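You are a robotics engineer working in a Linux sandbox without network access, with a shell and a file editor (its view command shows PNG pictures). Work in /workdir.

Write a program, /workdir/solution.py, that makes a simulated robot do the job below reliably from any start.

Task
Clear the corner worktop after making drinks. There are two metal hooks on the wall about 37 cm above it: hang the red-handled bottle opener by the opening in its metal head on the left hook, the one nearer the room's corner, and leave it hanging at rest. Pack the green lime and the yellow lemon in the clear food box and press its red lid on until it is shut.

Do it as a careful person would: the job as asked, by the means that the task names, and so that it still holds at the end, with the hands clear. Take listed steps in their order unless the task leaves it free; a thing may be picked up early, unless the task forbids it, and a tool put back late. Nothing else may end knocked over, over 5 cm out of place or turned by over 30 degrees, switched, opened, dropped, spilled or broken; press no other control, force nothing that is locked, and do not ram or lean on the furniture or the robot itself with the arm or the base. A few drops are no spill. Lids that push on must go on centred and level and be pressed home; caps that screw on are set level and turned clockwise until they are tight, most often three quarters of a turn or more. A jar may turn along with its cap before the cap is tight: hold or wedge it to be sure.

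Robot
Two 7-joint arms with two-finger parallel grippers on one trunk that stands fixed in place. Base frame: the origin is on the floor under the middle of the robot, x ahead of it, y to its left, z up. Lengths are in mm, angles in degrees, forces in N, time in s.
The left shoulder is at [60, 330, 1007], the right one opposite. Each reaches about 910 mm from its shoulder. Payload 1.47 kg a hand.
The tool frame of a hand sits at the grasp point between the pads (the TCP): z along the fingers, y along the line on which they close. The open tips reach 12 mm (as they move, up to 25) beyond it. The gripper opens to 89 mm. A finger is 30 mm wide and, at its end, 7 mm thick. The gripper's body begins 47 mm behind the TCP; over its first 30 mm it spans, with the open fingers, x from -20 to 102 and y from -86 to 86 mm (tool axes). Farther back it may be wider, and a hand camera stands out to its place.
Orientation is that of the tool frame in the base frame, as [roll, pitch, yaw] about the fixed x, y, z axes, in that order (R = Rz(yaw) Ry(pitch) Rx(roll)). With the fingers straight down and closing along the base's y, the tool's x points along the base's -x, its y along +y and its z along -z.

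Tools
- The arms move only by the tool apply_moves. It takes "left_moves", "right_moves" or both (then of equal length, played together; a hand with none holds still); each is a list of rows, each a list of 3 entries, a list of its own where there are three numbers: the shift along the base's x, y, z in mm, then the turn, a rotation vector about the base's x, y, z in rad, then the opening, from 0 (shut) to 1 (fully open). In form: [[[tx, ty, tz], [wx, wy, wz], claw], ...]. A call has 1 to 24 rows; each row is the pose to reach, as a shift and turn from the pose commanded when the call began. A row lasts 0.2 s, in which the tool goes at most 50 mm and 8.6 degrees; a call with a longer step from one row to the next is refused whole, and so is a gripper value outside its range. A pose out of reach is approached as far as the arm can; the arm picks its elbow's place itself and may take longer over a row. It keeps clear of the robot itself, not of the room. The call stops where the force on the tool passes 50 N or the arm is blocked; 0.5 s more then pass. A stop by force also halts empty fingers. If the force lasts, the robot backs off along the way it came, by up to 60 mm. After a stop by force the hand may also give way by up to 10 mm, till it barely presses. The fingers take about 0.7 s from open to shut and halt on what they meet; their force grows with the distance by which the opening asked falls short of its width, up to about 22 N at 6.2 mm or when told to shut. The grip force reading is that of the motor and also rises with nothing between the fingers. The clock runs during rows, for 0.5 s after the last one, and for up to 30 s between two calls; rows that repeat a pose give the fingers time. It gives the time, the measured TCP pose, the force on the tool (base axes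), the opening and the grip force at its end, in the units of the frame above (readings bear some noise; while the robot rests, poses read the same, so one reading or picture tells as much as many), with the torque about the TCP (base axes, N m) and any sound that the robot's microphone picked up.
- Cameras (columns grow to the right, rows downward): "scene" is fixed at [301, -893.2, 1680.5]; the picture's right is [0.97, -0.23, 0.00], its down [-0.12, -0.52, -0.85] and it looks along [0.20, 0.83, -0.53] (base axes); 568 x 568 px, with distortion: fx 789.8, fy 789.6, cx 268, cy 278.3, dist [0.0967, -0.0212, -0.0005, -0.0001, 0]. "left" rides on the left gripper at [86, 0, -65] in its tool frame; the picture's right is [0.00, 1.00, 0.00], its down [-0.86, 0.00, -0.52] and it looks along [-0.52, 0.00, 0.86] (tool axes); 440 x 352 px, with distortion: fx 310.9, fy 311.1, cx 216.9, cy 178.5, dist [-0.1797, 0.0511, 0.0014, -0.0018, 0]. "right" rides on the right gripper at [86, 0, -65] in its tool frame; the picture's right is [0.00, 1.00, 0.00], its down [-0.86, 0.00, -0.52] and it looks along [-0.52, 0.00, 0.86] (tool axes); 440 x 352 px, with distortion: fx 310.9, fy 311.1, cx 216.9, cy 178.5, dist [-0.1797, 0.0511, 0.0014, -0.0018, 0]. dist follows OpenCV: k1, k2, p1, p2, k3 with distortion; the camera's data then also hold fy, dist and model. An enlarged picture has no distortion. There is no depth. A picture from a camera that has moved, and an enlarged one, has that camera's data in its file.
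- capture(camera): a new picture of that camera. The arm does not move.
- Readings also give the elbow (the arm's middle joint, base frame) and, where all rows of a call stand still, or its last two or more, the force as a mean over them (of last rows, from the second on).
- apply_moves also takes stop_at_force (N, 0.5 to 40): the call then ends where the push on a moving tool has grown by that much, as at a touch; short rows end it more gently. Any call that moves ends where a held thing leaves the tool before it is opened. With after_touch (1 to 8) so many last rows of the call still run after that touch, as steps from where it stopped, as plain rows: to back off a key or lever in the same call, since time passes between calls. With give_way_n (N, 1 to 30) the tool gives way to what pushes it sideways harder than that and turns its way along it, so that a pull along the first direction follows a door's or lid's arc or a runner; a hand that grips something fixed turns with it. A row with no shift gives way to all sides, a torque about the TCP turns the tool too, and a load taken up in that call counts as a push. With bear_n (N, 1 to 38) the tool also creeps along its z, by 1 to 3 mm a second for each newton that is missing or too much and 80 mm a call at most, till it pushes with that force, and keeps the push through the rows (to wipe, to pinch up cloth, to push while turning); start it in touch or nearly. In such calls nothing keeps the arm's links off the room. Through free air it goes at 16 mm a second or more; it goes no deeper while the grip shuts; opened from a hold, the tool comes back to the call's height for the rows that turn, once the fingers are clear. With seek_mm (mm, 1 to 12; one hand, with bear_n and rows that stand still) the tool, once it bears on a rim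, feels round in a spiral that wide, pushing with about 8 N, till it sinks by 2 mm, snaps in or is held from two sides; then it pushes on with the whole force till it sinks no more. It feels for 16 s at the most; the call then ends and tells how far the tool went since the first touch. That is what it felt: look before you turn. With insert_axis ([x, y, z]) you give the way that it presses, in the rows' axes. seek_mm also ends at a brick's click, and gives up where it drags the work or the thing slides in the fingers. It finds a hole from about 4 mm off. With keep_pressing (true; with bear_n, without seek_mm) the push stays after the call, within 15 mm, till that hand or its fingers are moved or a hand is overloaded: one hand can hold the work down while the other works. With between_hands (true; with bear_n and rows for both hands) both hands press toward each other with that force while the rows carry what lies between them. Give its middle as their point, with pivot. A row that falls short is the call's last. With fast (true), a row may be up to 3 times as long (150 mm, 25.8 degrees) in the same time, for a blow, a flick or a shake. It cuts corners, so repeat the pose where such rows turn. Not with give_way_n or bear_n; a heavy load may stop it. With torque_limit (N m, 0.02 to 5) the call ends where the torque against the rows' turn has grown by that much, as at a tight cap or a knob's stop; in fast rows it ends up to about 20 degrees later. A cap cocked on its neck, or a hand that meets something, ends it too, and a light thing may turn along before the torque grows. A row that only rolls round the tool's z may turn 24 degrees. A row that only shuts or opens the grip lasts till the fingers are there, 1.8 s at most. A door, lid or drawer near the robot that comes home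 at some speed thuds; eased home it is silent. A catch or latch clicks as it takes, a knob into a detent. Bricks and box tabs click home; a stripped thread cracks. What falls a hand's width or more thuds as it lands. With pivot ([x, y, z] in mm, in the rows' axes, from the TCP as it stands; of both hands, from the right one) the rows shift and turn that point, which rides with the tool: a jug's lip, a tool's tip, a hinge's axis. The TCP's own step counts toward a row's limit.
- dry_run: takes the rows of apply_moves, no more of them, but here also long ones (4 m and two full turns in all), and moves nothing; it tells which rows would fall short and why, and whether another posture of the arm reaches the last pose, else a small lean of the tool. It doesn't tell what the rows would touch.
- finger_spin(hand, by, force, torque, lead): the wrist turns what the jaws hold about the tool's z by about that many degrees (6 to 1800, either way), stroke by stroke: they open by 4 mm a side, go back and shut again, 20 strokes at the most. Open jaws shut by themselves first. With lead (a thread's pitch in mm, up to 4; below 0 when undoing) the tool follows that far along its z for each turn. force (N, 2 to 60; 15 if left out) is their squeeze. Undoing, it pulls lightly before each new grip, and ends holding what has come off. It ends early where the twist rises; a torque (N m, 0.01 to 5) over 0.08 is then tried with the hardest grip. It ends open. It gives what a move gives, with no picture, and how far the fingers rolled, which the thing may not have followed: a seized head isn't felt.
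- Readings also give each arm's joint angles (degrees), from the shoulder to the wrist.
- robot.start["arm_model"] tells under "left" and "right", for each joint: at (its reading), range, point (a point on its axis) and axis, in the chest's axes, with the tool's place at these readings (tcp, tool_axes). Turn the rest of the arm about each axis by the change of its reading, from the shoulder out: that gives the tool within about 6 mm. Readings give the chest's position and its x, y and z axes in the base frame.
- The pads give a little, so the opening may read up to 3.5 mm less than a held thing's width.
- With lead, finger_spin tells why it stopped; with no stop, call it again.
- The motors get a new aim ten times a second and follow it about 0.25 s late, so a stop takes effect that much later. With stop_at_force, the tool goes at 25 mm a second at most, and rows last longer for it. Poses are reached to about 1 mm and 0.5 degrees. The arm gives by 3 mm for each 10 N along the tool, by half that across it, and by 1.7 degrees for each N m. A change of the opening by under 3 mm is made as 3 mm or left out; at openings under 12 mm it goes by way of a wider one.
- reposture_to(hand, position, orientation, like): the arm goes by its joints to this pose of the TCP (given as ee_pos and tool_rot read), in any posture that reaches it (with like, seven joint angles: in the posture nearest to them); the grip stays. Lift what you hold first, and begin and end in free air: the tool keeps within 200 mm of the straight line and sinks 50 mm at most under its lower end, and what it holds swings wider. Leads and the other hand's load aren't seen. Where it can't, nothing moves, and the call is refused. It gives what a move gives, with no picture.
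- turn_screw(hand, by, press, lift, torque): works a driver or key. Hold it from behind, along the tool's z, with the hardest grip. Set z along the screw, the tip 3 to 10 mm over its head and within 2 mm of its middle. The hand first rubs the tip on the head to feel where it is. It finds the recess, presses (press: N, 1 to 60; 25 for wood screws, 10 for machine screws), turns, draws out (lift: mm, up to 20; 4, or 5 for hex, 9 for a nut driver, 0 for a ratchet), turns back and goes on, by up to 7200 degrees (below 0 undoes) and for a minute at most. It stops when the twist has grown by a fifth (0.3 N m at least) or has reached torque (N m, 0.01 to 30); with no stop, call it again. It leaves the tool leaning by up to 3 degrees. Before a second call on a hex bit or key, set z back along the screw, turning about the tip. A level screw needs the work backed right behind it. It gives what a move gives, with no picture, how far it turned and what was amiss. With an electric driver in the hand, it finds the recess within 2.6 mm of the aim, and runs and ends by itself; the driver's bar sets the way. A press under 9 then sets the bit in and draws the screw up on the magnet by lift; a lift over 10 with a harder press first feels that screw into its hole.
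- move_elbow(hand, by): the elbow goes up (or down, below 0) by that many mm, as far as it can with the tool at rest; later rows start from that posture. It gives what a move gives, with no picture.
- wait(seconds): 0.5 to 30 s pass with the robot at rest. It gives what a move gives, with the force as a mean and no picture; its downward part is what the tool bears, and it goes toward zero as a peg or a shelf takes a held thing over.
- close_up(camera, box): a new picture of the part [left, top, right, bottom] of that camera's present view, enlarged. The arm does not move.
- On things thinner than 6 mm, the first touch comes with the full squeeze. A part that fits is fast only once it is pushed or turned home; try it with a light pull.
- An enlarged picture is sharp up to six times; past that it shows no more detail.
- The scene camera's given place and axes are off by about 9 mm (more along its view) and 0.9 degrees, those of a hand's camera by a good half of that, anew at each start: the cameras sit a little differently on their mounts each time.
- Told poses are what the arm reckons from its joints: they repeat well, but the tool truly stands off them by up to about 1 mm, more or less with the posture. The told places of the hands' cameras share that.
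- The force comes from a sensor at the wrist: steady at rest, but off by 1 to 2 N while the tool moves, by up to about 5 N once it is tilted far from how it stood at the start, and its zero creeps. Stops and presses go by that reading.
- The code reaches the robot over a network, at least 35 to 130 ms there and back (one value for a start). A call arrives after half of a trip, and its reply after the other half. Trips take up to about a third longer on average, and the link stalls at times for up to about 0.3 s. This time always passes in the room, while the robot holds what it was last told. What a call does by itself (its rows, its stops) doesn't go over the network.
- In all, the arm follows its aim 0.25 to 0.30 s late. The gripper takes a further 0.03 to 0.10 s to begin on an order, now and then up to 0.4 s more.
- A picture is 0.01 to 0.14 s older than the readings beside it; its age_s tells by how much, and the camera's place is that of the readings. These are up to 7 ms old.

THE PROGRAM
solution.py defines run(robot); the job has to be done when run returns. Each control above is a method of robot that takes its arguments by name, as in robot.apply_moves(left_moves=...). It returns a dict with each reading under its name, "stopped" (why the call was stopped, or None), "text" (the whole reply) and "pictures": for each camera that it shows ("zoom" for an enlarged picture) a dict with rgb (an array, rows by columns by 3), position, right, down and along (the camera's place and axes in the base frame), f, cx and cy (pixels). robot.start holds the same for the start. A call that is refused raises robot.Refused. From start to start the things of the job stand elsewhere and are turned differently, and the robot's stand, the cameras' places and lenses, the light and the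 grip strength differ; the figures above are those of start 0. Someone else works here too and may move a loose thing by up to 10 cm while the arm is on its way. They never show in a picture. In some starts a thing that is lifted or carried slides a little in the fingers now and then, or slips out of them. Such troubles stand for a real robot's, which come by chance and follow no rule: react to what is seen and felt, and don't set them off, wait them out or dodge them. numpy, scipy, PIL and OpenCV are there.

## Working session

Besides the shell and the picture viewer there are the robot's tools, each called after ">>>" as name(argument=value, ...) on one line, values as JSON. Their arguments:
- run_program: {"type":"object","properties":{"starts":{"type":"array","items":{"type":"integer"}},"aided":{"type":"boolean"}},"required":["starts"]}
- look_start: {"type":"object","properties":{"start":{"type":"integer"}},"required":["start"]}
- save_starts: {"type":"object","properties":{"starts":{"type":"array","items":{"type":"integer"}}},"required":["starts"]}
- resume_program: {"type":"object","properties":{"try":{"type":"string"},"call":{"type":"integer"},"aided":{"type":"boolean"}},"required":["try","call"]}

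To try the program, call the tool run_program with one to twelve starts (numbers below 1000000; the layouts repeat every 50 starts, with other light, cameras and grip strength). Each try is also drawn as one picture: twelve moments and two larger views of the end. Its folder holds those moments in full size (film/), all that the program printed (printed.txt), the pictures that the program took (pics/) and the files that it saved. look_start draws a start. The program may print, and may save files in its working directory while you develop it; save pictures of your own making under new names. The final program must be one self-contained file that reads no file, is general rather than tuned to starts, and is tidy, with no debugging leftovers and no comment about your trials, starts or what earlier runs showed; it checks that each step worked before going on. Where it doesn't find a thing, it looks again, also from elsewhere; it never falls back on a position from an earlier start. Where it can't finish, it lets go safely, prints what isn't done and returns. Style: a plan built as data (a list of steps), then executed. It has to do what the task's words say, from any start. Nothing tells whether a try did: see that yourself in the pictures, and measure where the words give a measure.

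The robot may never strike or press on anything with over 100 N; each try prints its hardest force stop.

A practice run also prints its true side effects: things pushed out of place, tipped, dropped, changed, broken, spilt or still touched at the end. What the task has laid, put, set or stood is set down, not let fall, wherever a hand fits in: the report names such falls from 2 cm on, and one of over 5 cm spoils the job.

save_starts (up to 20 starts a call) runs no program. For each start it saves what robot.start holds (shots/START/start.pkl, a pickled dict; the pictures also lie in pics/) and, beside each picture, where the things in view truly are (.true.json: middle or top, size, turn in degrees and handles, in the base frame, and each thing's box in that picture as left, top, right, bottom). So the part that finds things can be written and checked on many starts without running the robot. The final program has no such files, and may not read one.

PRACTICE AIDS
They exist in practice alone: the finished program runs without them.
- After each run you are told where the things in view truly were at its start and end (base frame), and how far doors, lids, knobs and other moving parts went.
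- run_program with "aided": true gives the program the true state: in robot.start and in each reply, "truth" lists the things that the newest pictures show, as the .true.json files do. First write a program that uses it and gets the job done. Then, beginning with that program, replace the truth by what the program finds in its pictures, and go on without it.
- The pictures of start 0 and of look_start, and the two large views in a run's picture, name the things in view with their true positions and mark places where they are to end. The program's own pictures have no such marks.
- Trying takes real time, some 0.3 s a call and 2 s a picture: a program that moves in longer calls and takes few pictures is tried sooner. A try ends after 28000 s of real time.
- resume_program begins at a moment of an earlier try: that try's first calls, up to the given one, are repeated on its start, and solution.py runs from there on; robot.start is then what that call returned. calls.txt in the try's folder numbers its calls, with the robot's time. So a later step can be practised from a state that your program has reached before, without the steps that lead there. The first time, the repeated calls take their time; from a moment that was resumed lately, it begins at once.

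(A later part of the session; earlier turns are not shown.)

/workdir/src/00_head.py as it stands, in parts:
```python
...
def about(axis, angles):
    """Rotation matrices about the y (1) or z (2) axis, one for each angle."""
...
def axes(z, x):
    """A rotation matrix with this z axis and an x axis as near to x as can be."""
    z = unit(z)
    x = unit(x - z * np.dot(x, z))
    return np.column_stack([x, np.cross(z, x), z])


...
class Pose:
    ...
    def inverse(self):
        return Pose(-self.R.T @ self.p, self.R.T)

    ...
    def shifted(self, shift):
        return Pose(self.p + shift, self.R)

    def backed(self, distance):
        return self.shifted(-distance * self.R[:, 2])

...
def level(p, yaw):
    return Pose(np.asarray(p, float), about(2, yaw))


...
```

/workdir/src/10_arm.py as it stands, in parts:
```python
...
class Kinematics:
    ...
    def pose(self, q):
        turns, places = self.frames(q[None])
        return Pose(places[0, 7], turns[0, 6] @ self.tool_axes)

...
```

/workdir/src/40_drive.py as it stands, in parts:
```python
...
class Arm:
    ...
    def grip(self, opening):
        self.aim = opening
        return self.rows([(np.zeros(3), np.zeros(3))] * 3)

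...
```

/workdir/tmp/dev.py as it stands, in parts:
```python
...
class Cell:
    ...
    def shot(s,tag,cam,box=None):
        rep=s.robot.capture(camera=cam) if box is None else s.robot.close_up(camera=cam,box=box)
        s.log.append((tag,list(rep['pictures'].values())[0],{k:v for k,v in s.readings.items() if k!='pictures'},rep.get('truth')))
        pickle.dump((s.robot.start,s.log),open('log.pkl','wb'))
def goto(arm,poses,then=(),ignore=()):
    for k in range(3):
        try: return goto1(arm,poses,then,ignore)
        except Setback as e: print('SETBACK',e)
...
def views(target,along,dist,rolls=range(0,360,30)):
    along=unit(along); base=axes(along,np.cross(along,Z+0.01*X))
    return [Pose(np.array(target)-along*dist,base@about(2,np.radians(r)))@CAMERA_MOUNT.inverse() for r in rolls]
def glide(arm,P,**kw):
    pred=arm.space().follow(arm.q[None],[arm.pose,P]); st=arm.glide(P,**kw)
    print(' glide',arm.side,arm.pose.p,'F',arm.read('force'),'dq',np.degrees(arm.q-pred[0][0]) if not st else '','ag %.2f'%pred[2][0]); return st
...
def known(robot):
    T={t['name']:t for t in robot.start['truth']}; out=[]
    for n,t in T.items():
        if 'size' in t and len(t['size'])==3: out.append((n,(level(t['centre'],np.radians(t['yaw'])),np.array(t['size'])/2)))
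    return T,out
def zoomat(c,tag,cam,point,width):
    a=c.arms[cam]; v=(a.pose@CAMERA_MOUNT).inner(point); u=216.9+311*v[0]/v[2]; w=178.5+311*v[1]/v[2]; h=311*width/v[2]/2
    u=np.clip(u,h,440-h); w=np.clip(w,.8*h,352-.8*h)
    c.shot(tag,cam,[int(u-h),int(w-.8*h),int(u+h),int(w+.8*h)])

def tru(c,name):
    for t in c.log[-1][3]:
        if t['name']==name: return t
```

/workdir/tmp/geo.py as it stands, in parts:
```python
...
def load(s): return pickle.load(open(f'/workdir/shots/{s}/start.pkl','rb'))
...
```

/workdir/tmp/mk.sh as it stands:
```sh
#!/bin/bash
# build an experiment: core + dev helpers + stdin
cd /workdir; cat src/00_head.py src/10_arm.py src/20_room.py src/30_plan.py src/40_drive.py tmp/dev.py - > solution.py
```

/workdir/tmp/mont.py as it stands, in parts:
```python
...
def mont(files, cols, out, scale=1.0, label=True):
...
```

View /workdir/tmp/m1.png

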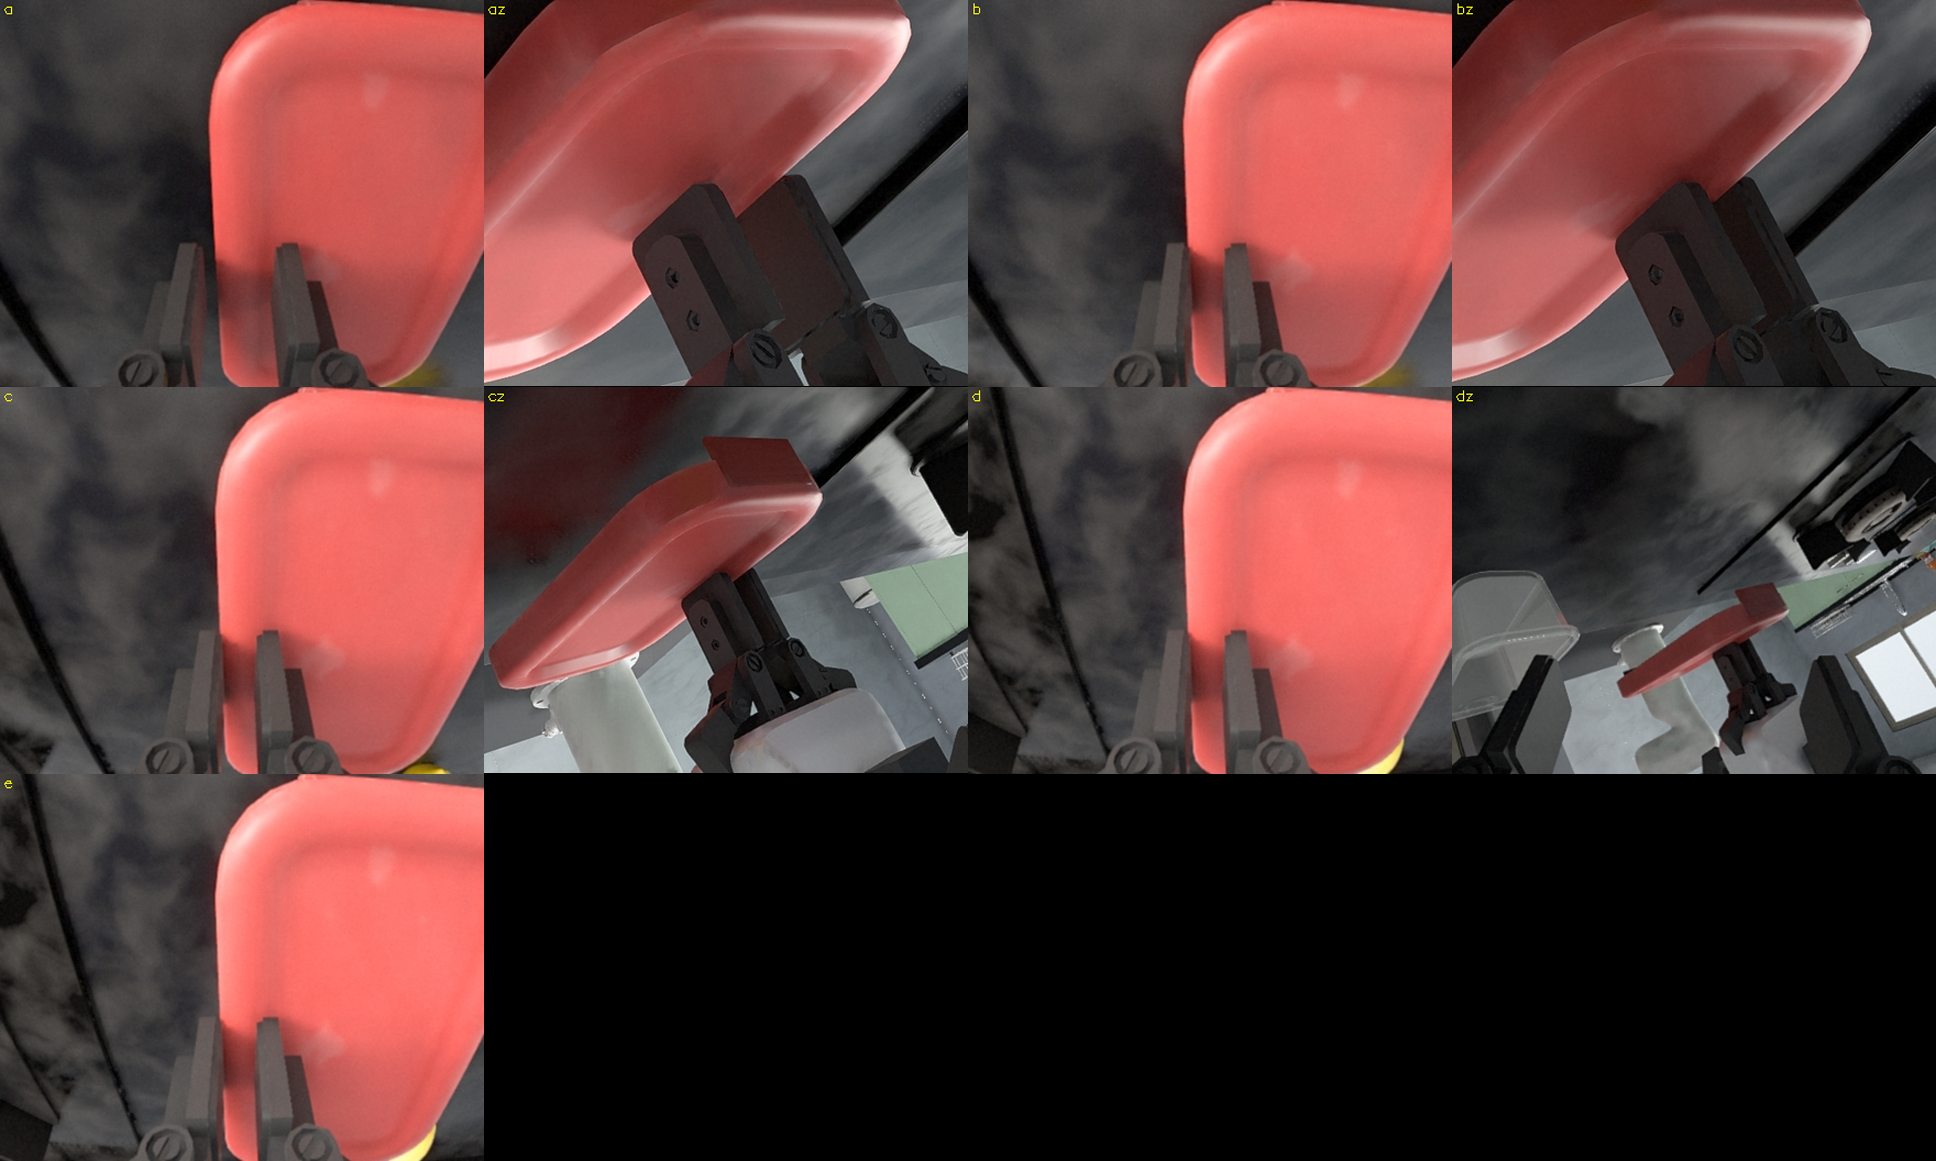

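```bash
cd /workdir && tmp/mk.sh <<'E'
def run(robot):
    off=np.array([-50,50,0]); room=Pose(np.array([877,452,800.])+off); c=Cell(robot,room); L,R=c.arms['left'],c.arms['right']
    T,c.things=known(robot); lid=np.array([509,-130,813.])+off; hook=np.array([853,158,1172.])+off
    c.things.append(('lid',(Pose(lid),np.array([85,49,14.])))); c.things.append(('hook',(Pose(hook+[10,-95,20]),np.array([18,140,45.]))))
    tilt=about(1,np.radians(-3.3)); LP=Pose(lid,tilt)
    R.grip(24)
    G=LP@Pose(np.array([0,-42.5,5.5+24.]),axes(-Z,-X))
    goto(R,[G.backed(30)],[lambda p:G],ignore=['lid'])
    glide(R,G.backed(10)); glide(R,G.backed(-6),step=1.5,stop_at_force=1.5); R.grip(0); H=R.pose.inverse()@LP
    glide(R,R.pose.shifted([0,0,30]),step=5)
    up=level([480,-60,1040],0); glide(R,up@H.inverse()); c.things.append(('air',(up,np.array([90,55,25]))))
    for k,(al,d) in enumerate((([0,-1,0],300),([0,-0.8,0.5],260),([0.5,-0.7,0.4],260),([-0.5,-0.7,0.4],260))):
        if goto(L,views(up.p,al,d)): c.shot(f'lid{k}','left'); zoomat(c,f'lidz{k}','left',up.p,210); print(tru(c,'lid'))
    c.things.pop()
    B=level([386,63,800],np.radians(-7))
    goto(L,views(B.p+[0,0,55],[-0.6,-0.75,-0.25],300))
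    on=lambda z:B@Pose(np.array([0,0,z]))@H.inverse()
    glide(R,on(130)); glide(R,on(90)); glide(R,on(50),step=1.5,stop_at_force=2); print('lid z',(R.pose@H).p); zoomat(c,'set','left',B.p+[0,0,55],220); print(tru(c,'lid'),tru(c,'food box'))
    R.grip(24); glide(R,R.pose.shifted([0,0,30])); zoomat(c,'free','left',B.p+[0,0,55],220); print(tru(c,'lid'),tru(c,'food box'))
    R.grip(0); P=Pose(B.p+[0,0,110],R.pose.R); glide(R,P)
    for f in (3,5,8,10,10,10):
        glide(R,R.pose.shifted([0,0,-22]),step=1,stop_at_force=f); print(c.rep['text'][-300:]); zoomat(c,f'press{f}','left',B.p+[0,0,55],220); print(tru(c,'lid'))
    glide(R,P); zoomat(c,'end','left',B.p+[0,0,55],220); print(tru(c,'lid'),tru(c,'food box'))
E
```

```text
(no output)
```

>>> run_program(starts=[18], aided=true)

```text
start 18: the program ran to its end; ended at 83 s after 71 calls; force stops 0; side effects: none; picture: runs/018_start18/film.png
truly, at the start (base frame, mm): bottle opener middle [518.0, 436.0, 812.0], turned -162.0 degrees; left corner hook top [803.0, 208.0, 1172.0], turned -90.0 degrees; lime middle [370.0, 373.0, 823.0], turned 5.0 degrees; food box middle [386.0, 63.0, 830.0], turned 173.0 degrees; lemon middle [671.0, 39.0, 828.0], turned -2.0 degrees
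truly, at the end (base frame, mm): left corner hook top [803.0, 208.0, 1172.0], turned -90.0 degrees; food box middle [386.0, 64.0, 830.0], turned 173.0 degrees; lemon middle [671.0, 39.0, 828.0], turned -2.0 degrees; lid middle [386.0, 64.0, 861.0], turned -7.0 degrees
], 'size': [170.0, 98.0, 17.0], 'yaw': -7.0, 'tilt': 0, 'foot_top_z': [852.0, 869.0]}
  ! apply_moves 76.9 stopped in row 8 (right hand): the force on the tool changed by as much as was asked; the commanded pose now lies on the row's line, as far along as the tool got {}
 glide right [386.3  63.1 889.3] F [ 0.  -0.4  0.9] dq  ag 0.40
 about the tool's z of: [300.0, -60.0]
chest position: [-0.0, 0.0, 1006.9]
chest axes: [[1.0, 0.0, 0.0], [0.0, 1.0, 0.0], [0.0, 0.0, 1.0]]
stopped in row 8 (right hand): the force on the tool changed by as much as was asked; the commanded pose now lies on the row's line, as far along as the tool got
{'name': 'lid', 'centre': [386.0, 64.0, 861.0], 'size': [170.0, 98.0, 17.0], 'yaw': -7.0, 'tilt': 0, 'foot_top_z': [852.0, 869.0]}
  ! apply_moves 79.5 stopped in row 9 (right hand): the force on the tool changed by as much as was asked; the commanded pose now lies on the row's line, as far along as the tool got {}
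 glide right [386.4  62.9 889.3] F [ 0.  -0.4  1.1] dq  ag 0.40
 about the tool's z of: [300.0, -60.0]
chest position: [-0.0, 0.0, 1006.9]
chest axes: [[1.0, 0.0, 0.0], [0.0, 1.0, 0.0], [0.0, 0.0, 1.0]]
stopped in row 9 (right hand): the force on the tool changed by as much as was asked; the commanded pose now lies on the row's line, as far along as the tool got
{'name': 'lid', 'centre': [386.0, 64.0, 861.0], 'size': [170.0, 98.0, 17.0], 'yaw': -7.0, 'tilt': 0, 'foot_top_z': [852.0, 869.0]}
  ! apply_moves 82.0 stopped in row 9 (right hand): the force on the tool changed by as much as was asked; the commanded pose now lies on the row's line, as far along as the tool got {}
 glide right [386.5  62.9 889.3] F [ 0.  -0.3  1.1] dq  ag 0.40
 about the tool's z of: [300.0, -60.0]
chest position: [-0.0, 0.0, 1006.9]
chest axes: [[1.0, 0.0, 0.0], [0.0, 1.0, 0.0], [0.0, 0.0, 1.0]]
stopped in row 9 (right hand): the force on the tool changed by as much as was asked; the commanded pose now lies on the row's line, as far along as the tool got
{'name': 'lid', 'centre': [387.0, 64.0, 861.0], 'size': [170.0, 98.0, 17.0], 'yaw': -7.0, 'tilt': 0, 'foot_top_z': [852.0, 869.0]}
 glide right [385.8  62.2 909.2] F [ 0.3 -0.1 -0.4] dq [-0.1 -0.1  0.1  0.2  0.  -0.2  0.1] ag 0.40
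{'name': 'lid', 'centre': [386.0, 64.0, 861.0], 'size': [170.0, 98.0, 17.0], 'yaw': -7.0, 'tilt': 0, 'foot_top_z': [852.0, 869.0]} {'name': 'food box', 'centre': [386.0, 64.0, 830.0], 'size': [162.0, 90.0, 61.0], 'yaw': 173.0, 'tilt': 0, 'foot_top_z': [800.0, 861.0]}
```

```bash
cd /workdir && cut -c1-330 runs/018_start18/printed.txt | head -50; cat > tmp/sh.py <<'E'
import sys,pickle,re,cv2,numpy as np,glob
sys.path.insert(0,'/workdir/tmp'); from mont import mont
run,pat,cols,sc=sys.argv[1],sys.argv[2],int(sys.argv[3]),float(sys.argv[4]); g=float(sys.argv[5]) if len(sys.argv)>5 else 1; upright=len(sys.argv)>6
st,LOG=pickle.load(open(glob.glob(f'/workdir/runs/{run}*/log.pkl')[0],'rb')); ims=[]
for tag,pic,rep,_ in LOG:
    if re.match(pat,tag):
        im=np.ascontiguousarray(pic['rgb'][...,::-1]); im=(255*(im/255.)**g).astype(np.uint8); h,w=im.shape[:2]
        a=np.degrees(np.arctan2(pic['right'][2],-pic['down'][2])) if upright else 0
        im=cv2.warpAffine(im,np.array([[sc],[sc]])*cv2.getRotationMatrix2D((w/2,h/2),a,1),(int(w*sc),int(h*sc)),flags=cv2.INTER_CUBIC)
        cv2.putText(im,tag,(3,12),0,0.45,(0,255,255)); ims.append(im)
mont(ims,cols,'/workdir/tmp/m1.png',1)
E
python3 tmp/sh.py 018 'lidz|set|free|press|end' 4 1.1 0.7 up
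```

```text
right t 8.2 cost 0.24 [ 456.  -122.4  872.7] [  31.     1.2   -2.8  133.1   -2.    42.7 -150.3]
 glide right [ 456.2 -122.1  852.1] F [0.1 0.  0.1] dq [-0.1  0.1  0.2 -0.1 -0.3  0.2  0.5] ag 0.40
  ! apply_moves 11.3 stopped in row 8 (right hand): the force on the tool changed by as much as was asked; the commanded pose now lies on the row's line, as far along as the tool got {}
 glide right [ 457.  -122.6  842.9] F [ 0.2 -0.2  0.3] dq  ag 0.38
 glide right [ 456.9 -122.9  872.7] F [ 0.   0.1 -0.5] dq [-0.2 -0.   0.2  0.1  0.1 -0.1 -0.1] ag 0.39
 glide right [ 479.4 -102.6 1069.9] F [ 0.  -0.2 -0.4] dq [-0.8  0.1  0.8 -0.2  0.2  0.2 -0.3] ag 0.38
left t 31.9 cost 0.45 [ 499.9  139.4 1074.5] [ 43.7  13.4 -52.4 104.8  64.6 103.9  90.4]
{'name': 'lid', 'centre': [480.0, -59.0, 1041.0], 'size': [170.0, 98.0, 17.0], 'yaw': 0.0, 'tilt': 0, 'foot_top_z': [1032.0, 1049.0]}
left t 35.8 cost 0.31 [514.8  85.9 971.6] [  8.7  46.1 -12.   93.5  83.4 124.8  90. ]
{'name': 'lid', 'centre': [480.0, -59.0, 1041.0], 'size': [170.0, 98.0, 17.0], 'yaw': 0.0, 'tilt': 0, 'foot_top_z': [1032.0, 1049.0]}
left t 41.7 cost 0.71 [419.   85.3 990.2] [ 60.1   5.1 -60.6 151.1 102.7  97.1  79.7]
{'name': 'lid', 'centre': [480.0, -59.0, 1041.0], 'size': [170.0, 98.0, 17.0], 'yaw': 0.0, 'tilt': 0, 'foot_top_z': [1032.0, 1049.0]}
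left t 47.6 cost 0.42 [ 556.7   80.8 1003.3] [  9.4  36.1 -12.4  92.4  79.5 109.4  21.9]
{'name': 'lid', 'centre': [480.0, -59.0, 1041.0], 'size': [170.0, 98.0, 17.0], 'yaw': 0.0, 'tilt': 0, 'foot_top_z': [1032.0, 1049.0]}
left t 52.4 cost 0.14 [517.  194.7 938.9] [  8.4  36.8  -8.7  76.4  30.1 110.7  70.2]
 glide right [380.9  20.7 959.7] F [ 0.1 -0.1 -0.1] dq [-0.5 -0.1  0.5  0.2 -0.  -0.3 -0.2] ag 0.38
 glide right [380.6  21.1 920.8] F [ 0.1  0.1 -0.1] dq [-0.2 -0.1  0.2  0.1 -0.  -0.3 -0.2] ag 0.41
  ! apply_moves 59.8 stopped in row 17 (right hand): the force on the tool changed by as much as was asked; the commanded pose now lies on the row's line, as far along as the tool got {}
 glide right [379.9  20.8 898.9] F [ 0.3 -0.2  0.2] dq  ag 0.42
lid z [385.7  63.1 869. ]
{'name': 'lid', 'centre': [386.0, 64.0, 869.0], 'size': [170.0, 98.0, 17.0], 'yaw': -8.0, 'tilt': 0, 'foot_top_z': [861.0, 878.0]} {'name': 'food box', 'centre': [386.0, 63.0, 830.0], 'size': [162.0, 90.0, 61.0], 'yaw': 173.0, 'tilt': 0, 'foot_top_z': [800.0, 861.0]}
 glide right [379.5  20.8 929.7] F [-0.1 -0.2 -0.1] dq [-0.1  0.   0.2 -0.1 -0.   0.2  0.1] ag 0.42
{'name': 'lid', 'centre': [386.0, 63.0, 861.0], 'size': [170.0, 98.0, 17.0], 'yaw': -7.0, 'tilt': 0, 'foot_top_z': [852.0, 869.0]} {'name': 'food box', 'centre': [386.0, 63.0, 830.0], 'size': [162.0, 90.0, 61.0], 'yaw': 173.0, 'tilt': 0, 'foot_top_z': [800.0, 861.0]}
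 glide right [386.   63.1 909.8] F [0.1 0.2 0.1] dq [-0.1  0.1  0.1 -0.1 -0.1  0.1  0.1] ag 0.40
  ! apply_moves 70.7 stopped in row 23 (right hand): the force on the tool changed by as much as was asked; the commanded pose now lies on the row's line, as far along as the tool got {}
 glide right [385.9  62.5 889.2] F [ 0.1 -0.1  0.3] dq  ag 0.40
about the tool's z of: [300.0, -60.0]
chest position: [-0.0, 0.0, 1006.9]
chest axes: [[1.0, 0.0, 0.0], [0.0, 1.0, 0.0], [0.0, 0.0, 1.0]]
stopped in row 23 (right hand): the force on the tool changed by as much as was asked; the commanded pose now lies on the row's line, as far along as the tool got
{'name': 'lid', 'centre': [386.0, 63.0, 861.0], 'size': [170.0, 98.0, 17.0], 'yaw': -7.0, 'tilt': 0, 'foot_top_z': [852.0, 869.0]}
  ! apply_moves 72.4 stopped in row 5 (right hand): the force on the tool changed by as much as was asked; the commanded pose now lies on the row's line, as far along as the tool got {}
 glide right [385.9  62.7 889.2] F [ 0.  -0.1  0.5] dq  ag 0.40
 about the tool's z of: [300.0, -60.0]
chest position: [-0.0, 0.0, 1006.9]
chest axes: [[1.0, 0.0, 0.0], [0.0, 1.0, 0.0], [0.0, 0.0, 1.0]]
stopped in row 5 (right hand): the force on the tool changed by as much as was asked; the commanded pose now lies on the row's line, as far along as the tool got
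{'name': 'lid', 'centre': [386.0, 63.0, 861.0], 'size': [170.0, 98.0, 17.0], 'yaw': -7.0, 'tilt': 0, 'foot_top_z': [852.0, 869.0]}
  ! apply_moves 74.5 stopped in row 7 (right hand): the force on the tool changed by as much as was asked; the commanded pose now lies on the row's line, as far along as the tool got {}
 glide right [386.2  63.1 889.3] F [ 0.  -0.2  0.7] dq  ag 0.40
 about the tool's z of: [300.0, -60.0]
chest position: [-0.0, 0.0, 1006.9]
chest axes: [[1.0, 0.0, 0.0], [0.0, 1.0, 0.0], [0.0, 0.0, 1.0]]
stopped in row 7 (right hand): the force on the tool changed by as much as was asked; the commanded pose now lies on the row's line, as far along as the tool got
{'name': 'lid', 'centre': [386.0, 64.0, 861.0], 'size': [170.0, 98.0, 17.0], 'yaw': -7.0, 'tilt': 0, 'foot_top_z': [852.0, 869.0]}
  ! apply_moves 76.9 stopped in row 8 (right hand): the force on the tool changed by as much as was asked; the commanded pose now lies on the row's line, as far along as the tool got {}
 glide right [386.3  63.1 889.3] F [ 0.  -0.4  0.9] dq  ag 0.40
 about the tool's z of: [300.0, -60.0]
chest position: [-0.0, 0.0, 1006.9]
chest axes: [[1.0, 0.0, 0.0], [0.0, 1.0, 0.0], [0.0, 0.0, 1.0]]
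```

View /workdir/tmp/m1.png

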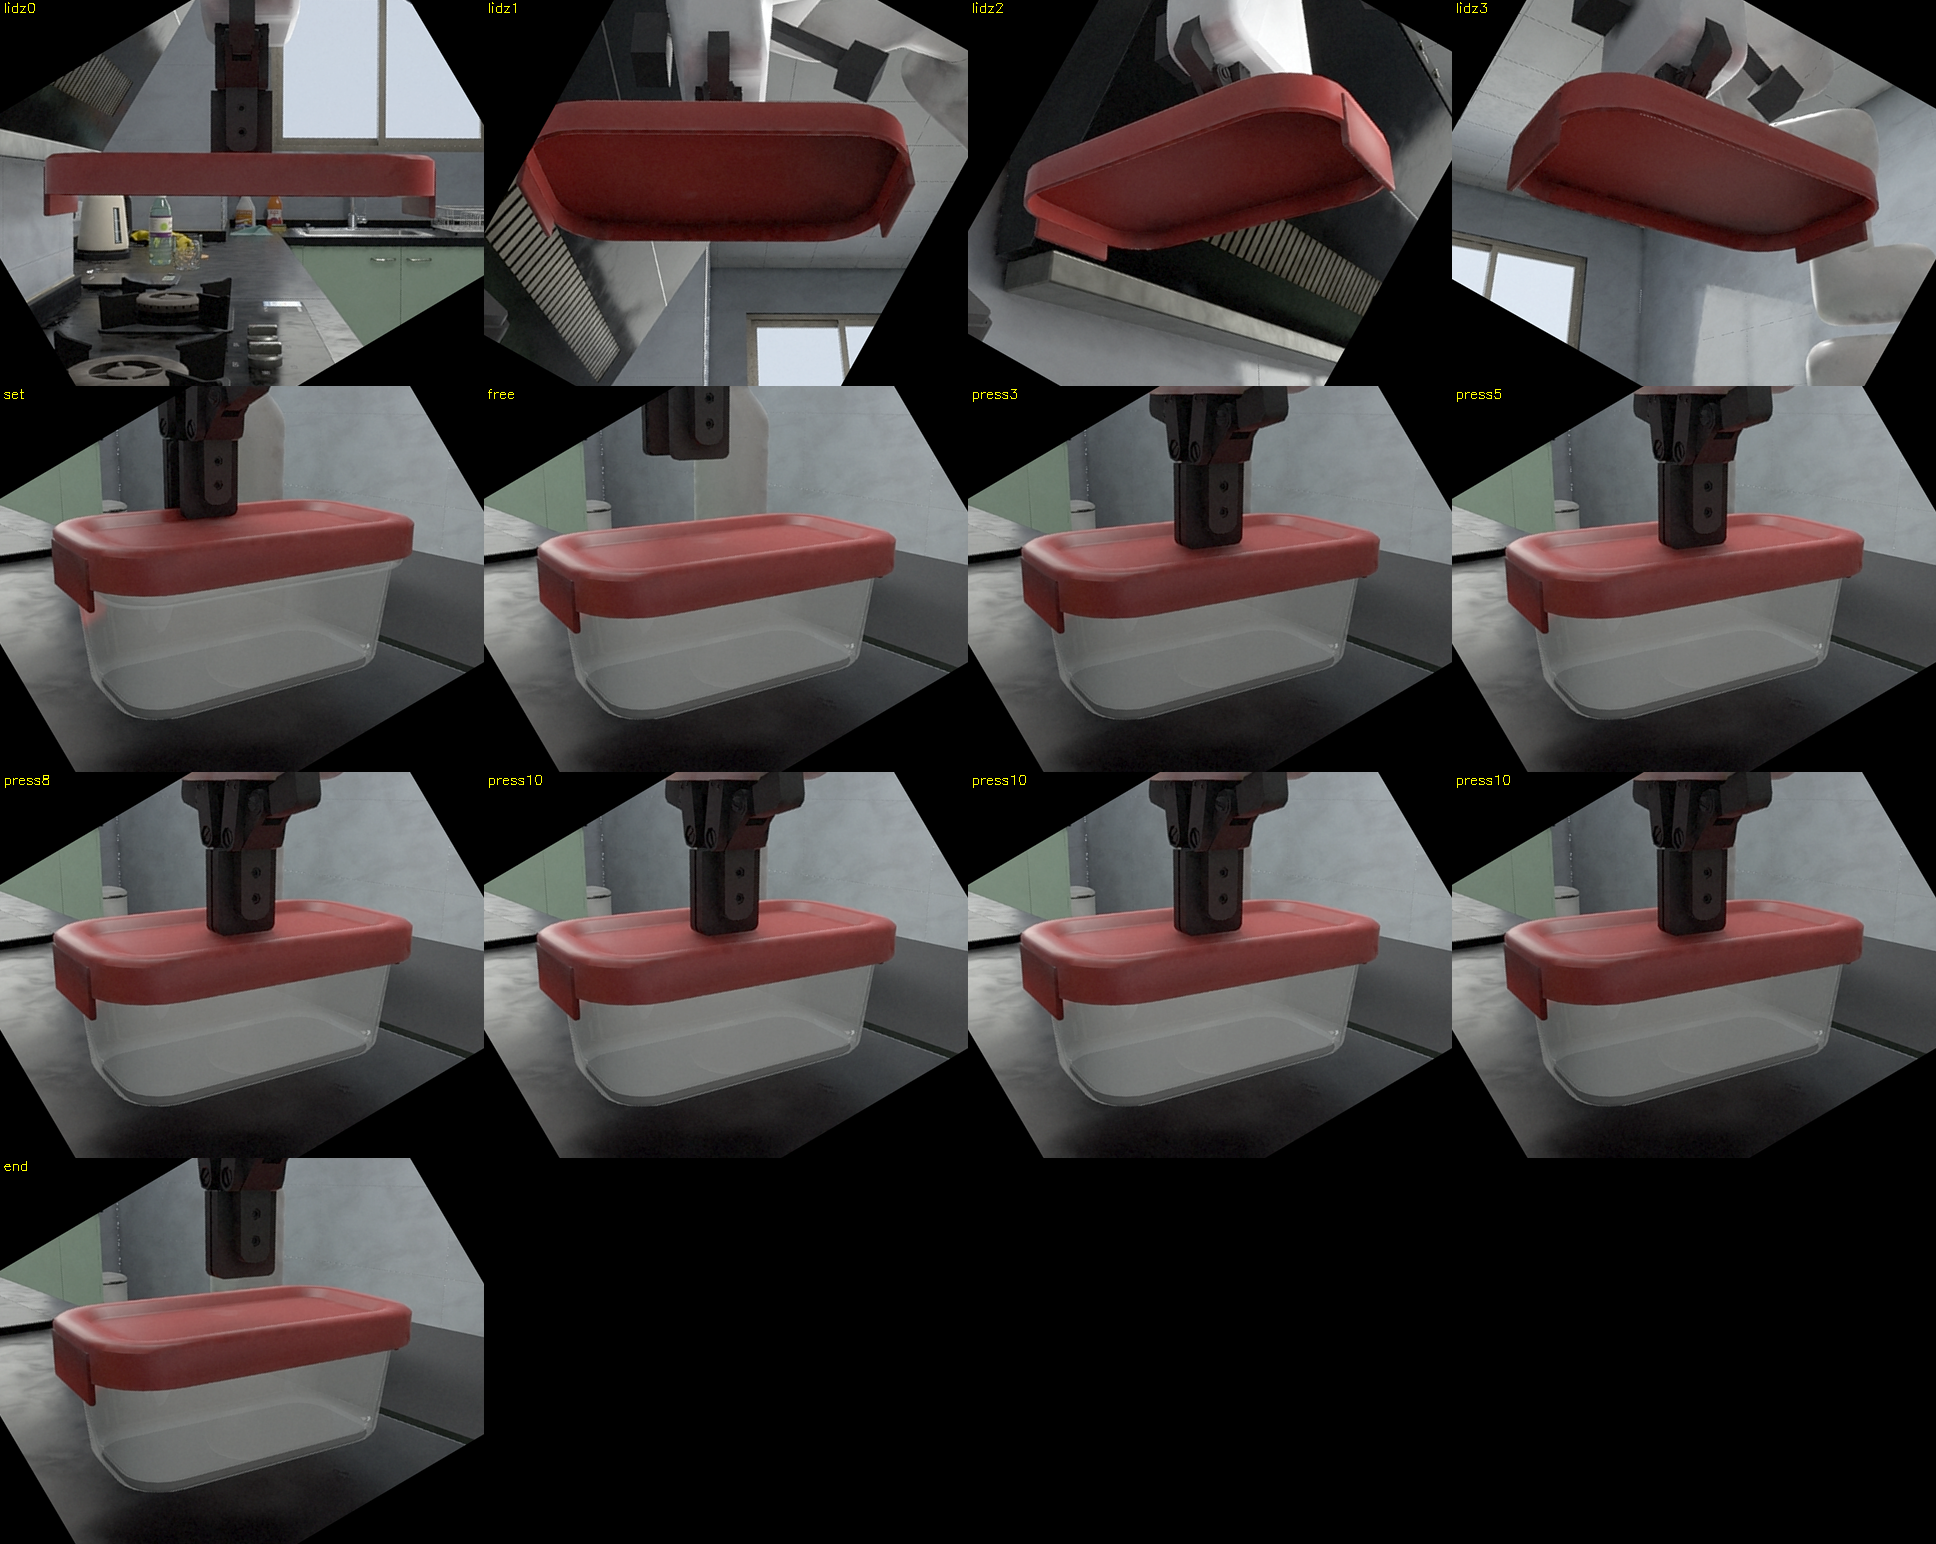

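View /workdir/runs/018_start18/film.png

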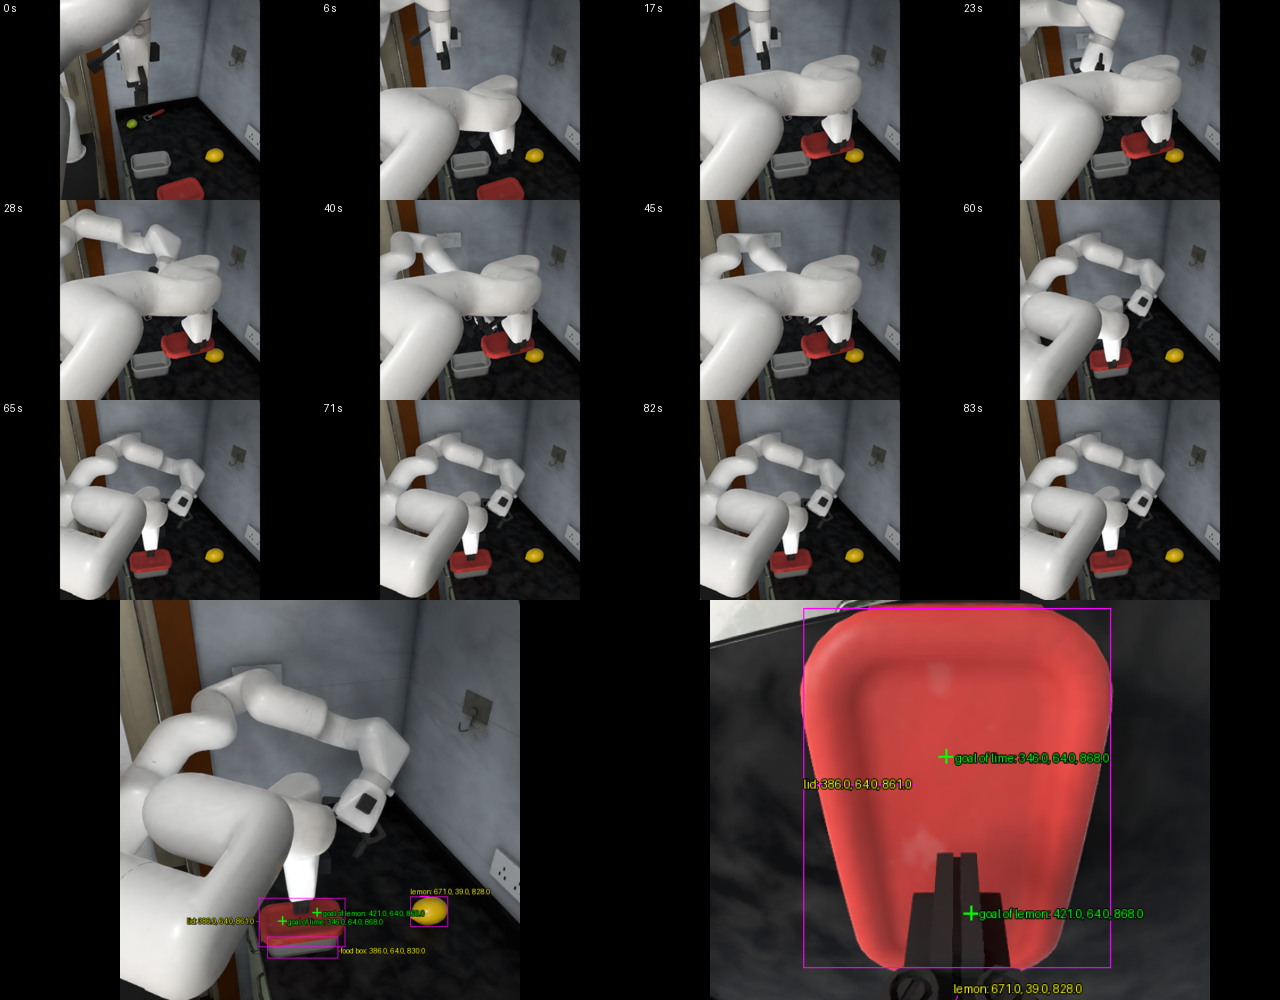

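```bash
cd /workdir && tail -30 runs/018_start18/calls.txt
```

```text
42 47.6 s reposture_to
43 47.7 s capture
44 47.9 s close_up
45 49.1 s reposture_to
46 50.2 s reposture_to
47 51.3 s reposture_to
48 52.4 s reposture_to
49 54.7 s apply_moves
50 55.8 s apply_moves
51 59.8 s apply_moves
52 59.9 s close_up
53 61.4 s apply_moves
54 62.4 s apply_moves
55 62.6 s close_up
56 64.0 s apply_moves
57 65.1 s apply_moves
58 70.7 s apply_moves
59 70.8 s close_up
60 72.4 s apply_moves
61 72.5 s close_up
62 74.5 s apply_moves
63 74.6 s close_up
64 76.9 s apply_moves
65 77.1 s close_up
66 79.5 s apply_moves
67 79.6 s close_up
68 82.0 s apply_moves
69 82.1 s close_up
70 82.9 s apply_moves
71 83.1 s close_up
```

```bash
cd /workdir && cat > solution.py <<'E'
def run(robot):
    print([k for k in robot.start])
    def show(r): print(r['t'],r['right_ee_pos'],r['right_force'],r['stopped'],{k:v for k,v in r.items() if not k.startswith(('left','right','chest','truth','text','pictures','stopped')) and k!='t'})
    def lid(): print([t for t in robot.capture(camera='left')['truth'] if t['name']=='lid'])
    show(robot.apply_moves(right_moves=[[[0,0,-k],[0,0,0],0] for k in range(2,30,2)],stop_at_force=3))
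    for f in (8,12,16,20,25,30,38):
        r=robot.apply_moves(right_moves=[[[0,0,0],[0,0,0],0]]*10,bear_n=f); show(r); lid()
    print(r['text'])
    show(robot.apply_moves(right_moves=[[[0,0,20],[0,0,0],0]])); lid()
    show(robot.apply_moves(right_moves=[[[0,0,-k],[0,0,0],0] for k in range(2,30,2)],stop_at_force=3))
    show(robot.apply_moves(right_moves=[[[0,0,20],[0,0,0],0]]))
E
```

```text
(no output)
```

>>> resume_program(try="018_start18", call=70, aided=true)

```text
start 18: the program ran to its end; ended at 109 s after 19 calls; force stops 0; side effects: none; picture: runs/019_start18/film.png
truly, at the start (base frame, mm): bottle opener middle [518.0, 436.0, 812.0], turned -162.0 degrees; left corner hook top [803.0, 208.0, 1172.0], turned -90.0 degrees; lime middle [370.0, 373.0, 823.0], turned 5.0 degrees; food box middle [386.0, 63.0, 830.0], turned 173.0 degrees; lemon middle [671.0, 39.0, 828.0], turned -2.0 degrees
truly, at the end (base frame, mm): left corner hook top [803.0, 208.0, 1172.0], turned -90.0 degrees; food box middle [388.0, 65.0, 830.0], turned 173.0 degrees; lemon middle [671.0, 39.0, 828.0], turned -2.0 degrees; lid middle [388.0, 65.0, 859.0], turned -7.0 degrees
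, 861.0], 'size': [170.0, 98.0, 17.0], 'yaw': -7.0, 'tilt': 0, 'foot_top_z': [852.0, 869.0]}]
91.5 [386.1, 63.8, 889.0] [-2.9, -3.1, 11.5] None {}
[{'name': 'lid', 'centre': [387.0, 65.0, 860.0], 'size': [170.0, 98.0, 17.0], 'yaw': -7.0, 'tilt': 0, 'foot_top_z': [852.0, 869.0]}]
94.3 [386.3, 64.1, 888.8] [-4.6, -5.2, 16.5] None {}
[{'name': 'lid', 'centre': [387.0, 65.0, 860.0], 'size': [170.0, 98.0, 17.0], 'yaw': -7.0, 'tilt': 0, 'foot_top_z': [852.0, 869.0]}]
97.1 [386.4, 64.2, 888.7] [-4.9, -5.0, 19.4] None {}
[{'name': 'lid', 'centre': [387.0, 65.0, 860.0], 'size': [170.0, 98.0, 17.0], 'yaw': -7.0, 'tilt': 0, 'foot_top_z': [852.0, 869.0]}]
99.9 [386.5, 64.5, 888.8] [-6.5, -7.0, 24.6] None {}
[{'name': 'lid', 'centre': [388.0, 65.0, 860.0], 'size': [170.0, 98.0, 17.0], 'yaw': -7.0, 'tilt': 0, 'foot_top_z': [852.0, 869.0]}]
102.7 [387.4, 64.9, 887.7] [-6.6, -8.6, 30.5] None {'heard': 'snap'}
[{'name': 'lid', 'centre': [388.0, 66.0, 859.0], 'size': [170.0, 98.0, 17.0], 'yaw': -7.0, 'tilt': 0, 'foot_top_z': [851.0, 868.0]}]
105.5 [387.7, 65.2, 887.6] [-9.0, -11.7, 37.5] None {}
[{'name': 'lid', 'centre': [389.0, 66.0, 859.0], 'size': [170.0, 98.0, 17.0], 'yaw': -7.0, 'tilt': 0, 'foot_top_z': [851.0, 868.0]}]
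t: 105.5
left_ee_pos: [516.3, 194.2, 939.1]
left_tool_rot: [-142.9, 35.7, 83.6]
left_force: [0.2, -0.5, 0.0]
left_mean force: [0.2, -0.4, 0.12]
left_ft_torque: [0.05, 0.05, -0.09]
left_width: 88.8
left_gripper_force: 0.0
left_joint angles: [8.4, 36.8, -8.7, 76.4, 30.1, 110.8, 70.1]
left_elbow: [275.9, 305.9, 1210.0]
right_ee_pos: [387.7, 65.2, 887.6]
right_tool_rot: [179.7, 0.3, 172.7]
right_force: [-9.0, -11.7, 37.5]
right_mean force: [-8.97, -11.65, 37.43]
right_ft_torque: [-0.26, 0.37, 0.04]
right_width: 0.0
right_gripper_force: 20.9
right_joint angles: [39.0, 13.3, 12.1, 114.4, -3.6, 52.1, -119.8]
right_elbow: [144.0, -248.0, 1280.0]
right joints allow a turn about the tool's z of: [330.0, -60.0]
chest position: [-0.6, -0.4, 1007.1]
chest axes: [[1.0, 0.0, 0.0007], [0.0, 1.0, 0.0004], [-0.0007, -0.0004, 1.0]]
106.5 [386.7, 63.9, 888.0] [0.5, 0.4, 5.5] None {}
[{'name': 'lid', 'centre': [388.0, 65.0, 859.0], 'size': [170.0, 98.0, 17.0], 'yaw': -7.0, 'tilt': 0, 'foot_top_z': [851.0, 868.0]}]
107.8 [386.2, 62.8, 888.0] [-0.1, -0.1, 0.6] stopped in row 3 (right hand): the force on the tool changed by as much as was asked; the commanded pose now lies on the row's line, as far along as the tool got {}
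108.7 [385.4, 62.4, 907.8] [-0.1, 0.3, -0.3] None {}
```

```bash
cd /workdir && cut -c1-420 runs/019*/printed.txt | head -30
```

```text
['stopped', 'text', 't', 'left_ee_pos', 'left_tool_rot', 'left_force', 'left_ft_torque', 'left_width', 'left_gripper_force', 'left_joint angles', 'left_elbow', 'right_ee_pos', 'right_tool_rot', 'right_force', 'right_ft_torque', 'right_width', 'right_gripper_force', 'right_joint angles', 'right_elbow', "right joints allow a turn about the tool's z of", 'chest position', 'chest axes', 'truth', 'pictures', 'arm_model']
86.0 [385.4, 62.8, 889.2] [0.0, -0.2, 0.5] stopped in row 12 (right hand): the force on the tool changed by as much as was asked; the commanded pose now lies on the row's line, as far along as the tool got {}
88.7 [386.1, 63.7, 889.1] [-1.7, -1.5, 8.0] None {}
[{'name': 'lid', 'centre': [387.0, 64.0, 861.0], 'size': [170.0, 98.0, 17.0], 'yaw': -7.0, 'tilt': 0, 'foot_top_z': [852.0, 869.0]}]
91.5 [386.1, 63.8, 889.0] [-2.9, -3.1, 11.5] None {}
[{'name': 'lid', 'centre': [387.0, 65.0, 860.0], 'size': [170.0, 98.0, 17.0], 'yaw': -7.0, 'tilt': 0, 'foot_top_z': [852.0, 869.0]}]
94.3 [386.3, 64.1, 888.8] [-4.6, -5.2, 16.5] None {}
[{'name': 'lid', 'centre': [387.0, 65.0, 860.0], 'size': [170.0, 98.0, 17.0], 'yaw': -7.0, 'tilt': 0, 'foot_top_z': [852.0, 869.0]}]
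97.1 [386.4, 64.2, 888.7] [-4.9, -5.0, 19.4] None {}
[{'name': 'lid', 'centre': [387.0, 65.0, 860.0], 'size': [170.0, 98.0, 17.0], 'yaw': -7.0, 'tilt': 0, 'foot_top_z': [852.0, 869.0]}]
99.9 [386.5, 64.5, 888.8] [-6.5, -7.0, 24.6] None {}
[{'name': 'lid', 'centre': [388.0, 65.0, 860.0], 'size': [170.0, 98.0, 17.0], 'yaw': -7.0, 'tilt': 0, 'foot_top_z': [852.0, 869.0]}]
102.7 [387.4, 64.9, 887.7] [-6.6, -8.6, 30.5] None {'heard': 'snap'}
[{'name': 'lid', 'centre': [388.0, 66.0, 859.0], 'size': [170.0, 98.0, 17.0], 'yaw': -7.0, 'tilt': 0, 'foot_top_z': [851.0, 868.0]}]
105.5 [387.7, 65.2, 887.6] [-9.0, -11.7, 37.5] None {}
[{'name': 'lid', 'centre': [389.0, 66.0, 859.0], 'size': [170.0, 98.0, 17.0], 'yaw': -7.0, 'tilt': 0, 'foot_top_z': [851.0, 868.0]}]
t: 105.5
left_ee_pos: [516.3, 194.2, 939.1]
left_tool_rot: [-142.9, 35.7, 83.6]
left_force: [0.2, -0.5, 0.0]
left_mean force: [0.2, -0.4, 0.12]
left_ft_torque: [0.05, 0.05, -0.09]
left_width: 88.8
left_gripper_force: 0.0
left_joint angles: [8.4, 36.8, -8.7, 76.4, 30.1, 110.8, 70.1]
left_elbow: [275.9, 305.9, 1210.0]
right_ee_pos: [387.7, 65.2, 887.6]
right_tool_rot: [179.7, 0.3, 172.7]
right_force: [-9.0, -11.7, 37.5]
right_mean force: [-8.97, -11.65, 37.43]
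```

```bash
cd /workdir && python3 tmp/sh.py 014 'hook[0134]' 2 2.1 0.6
```

```text
(no output)
```

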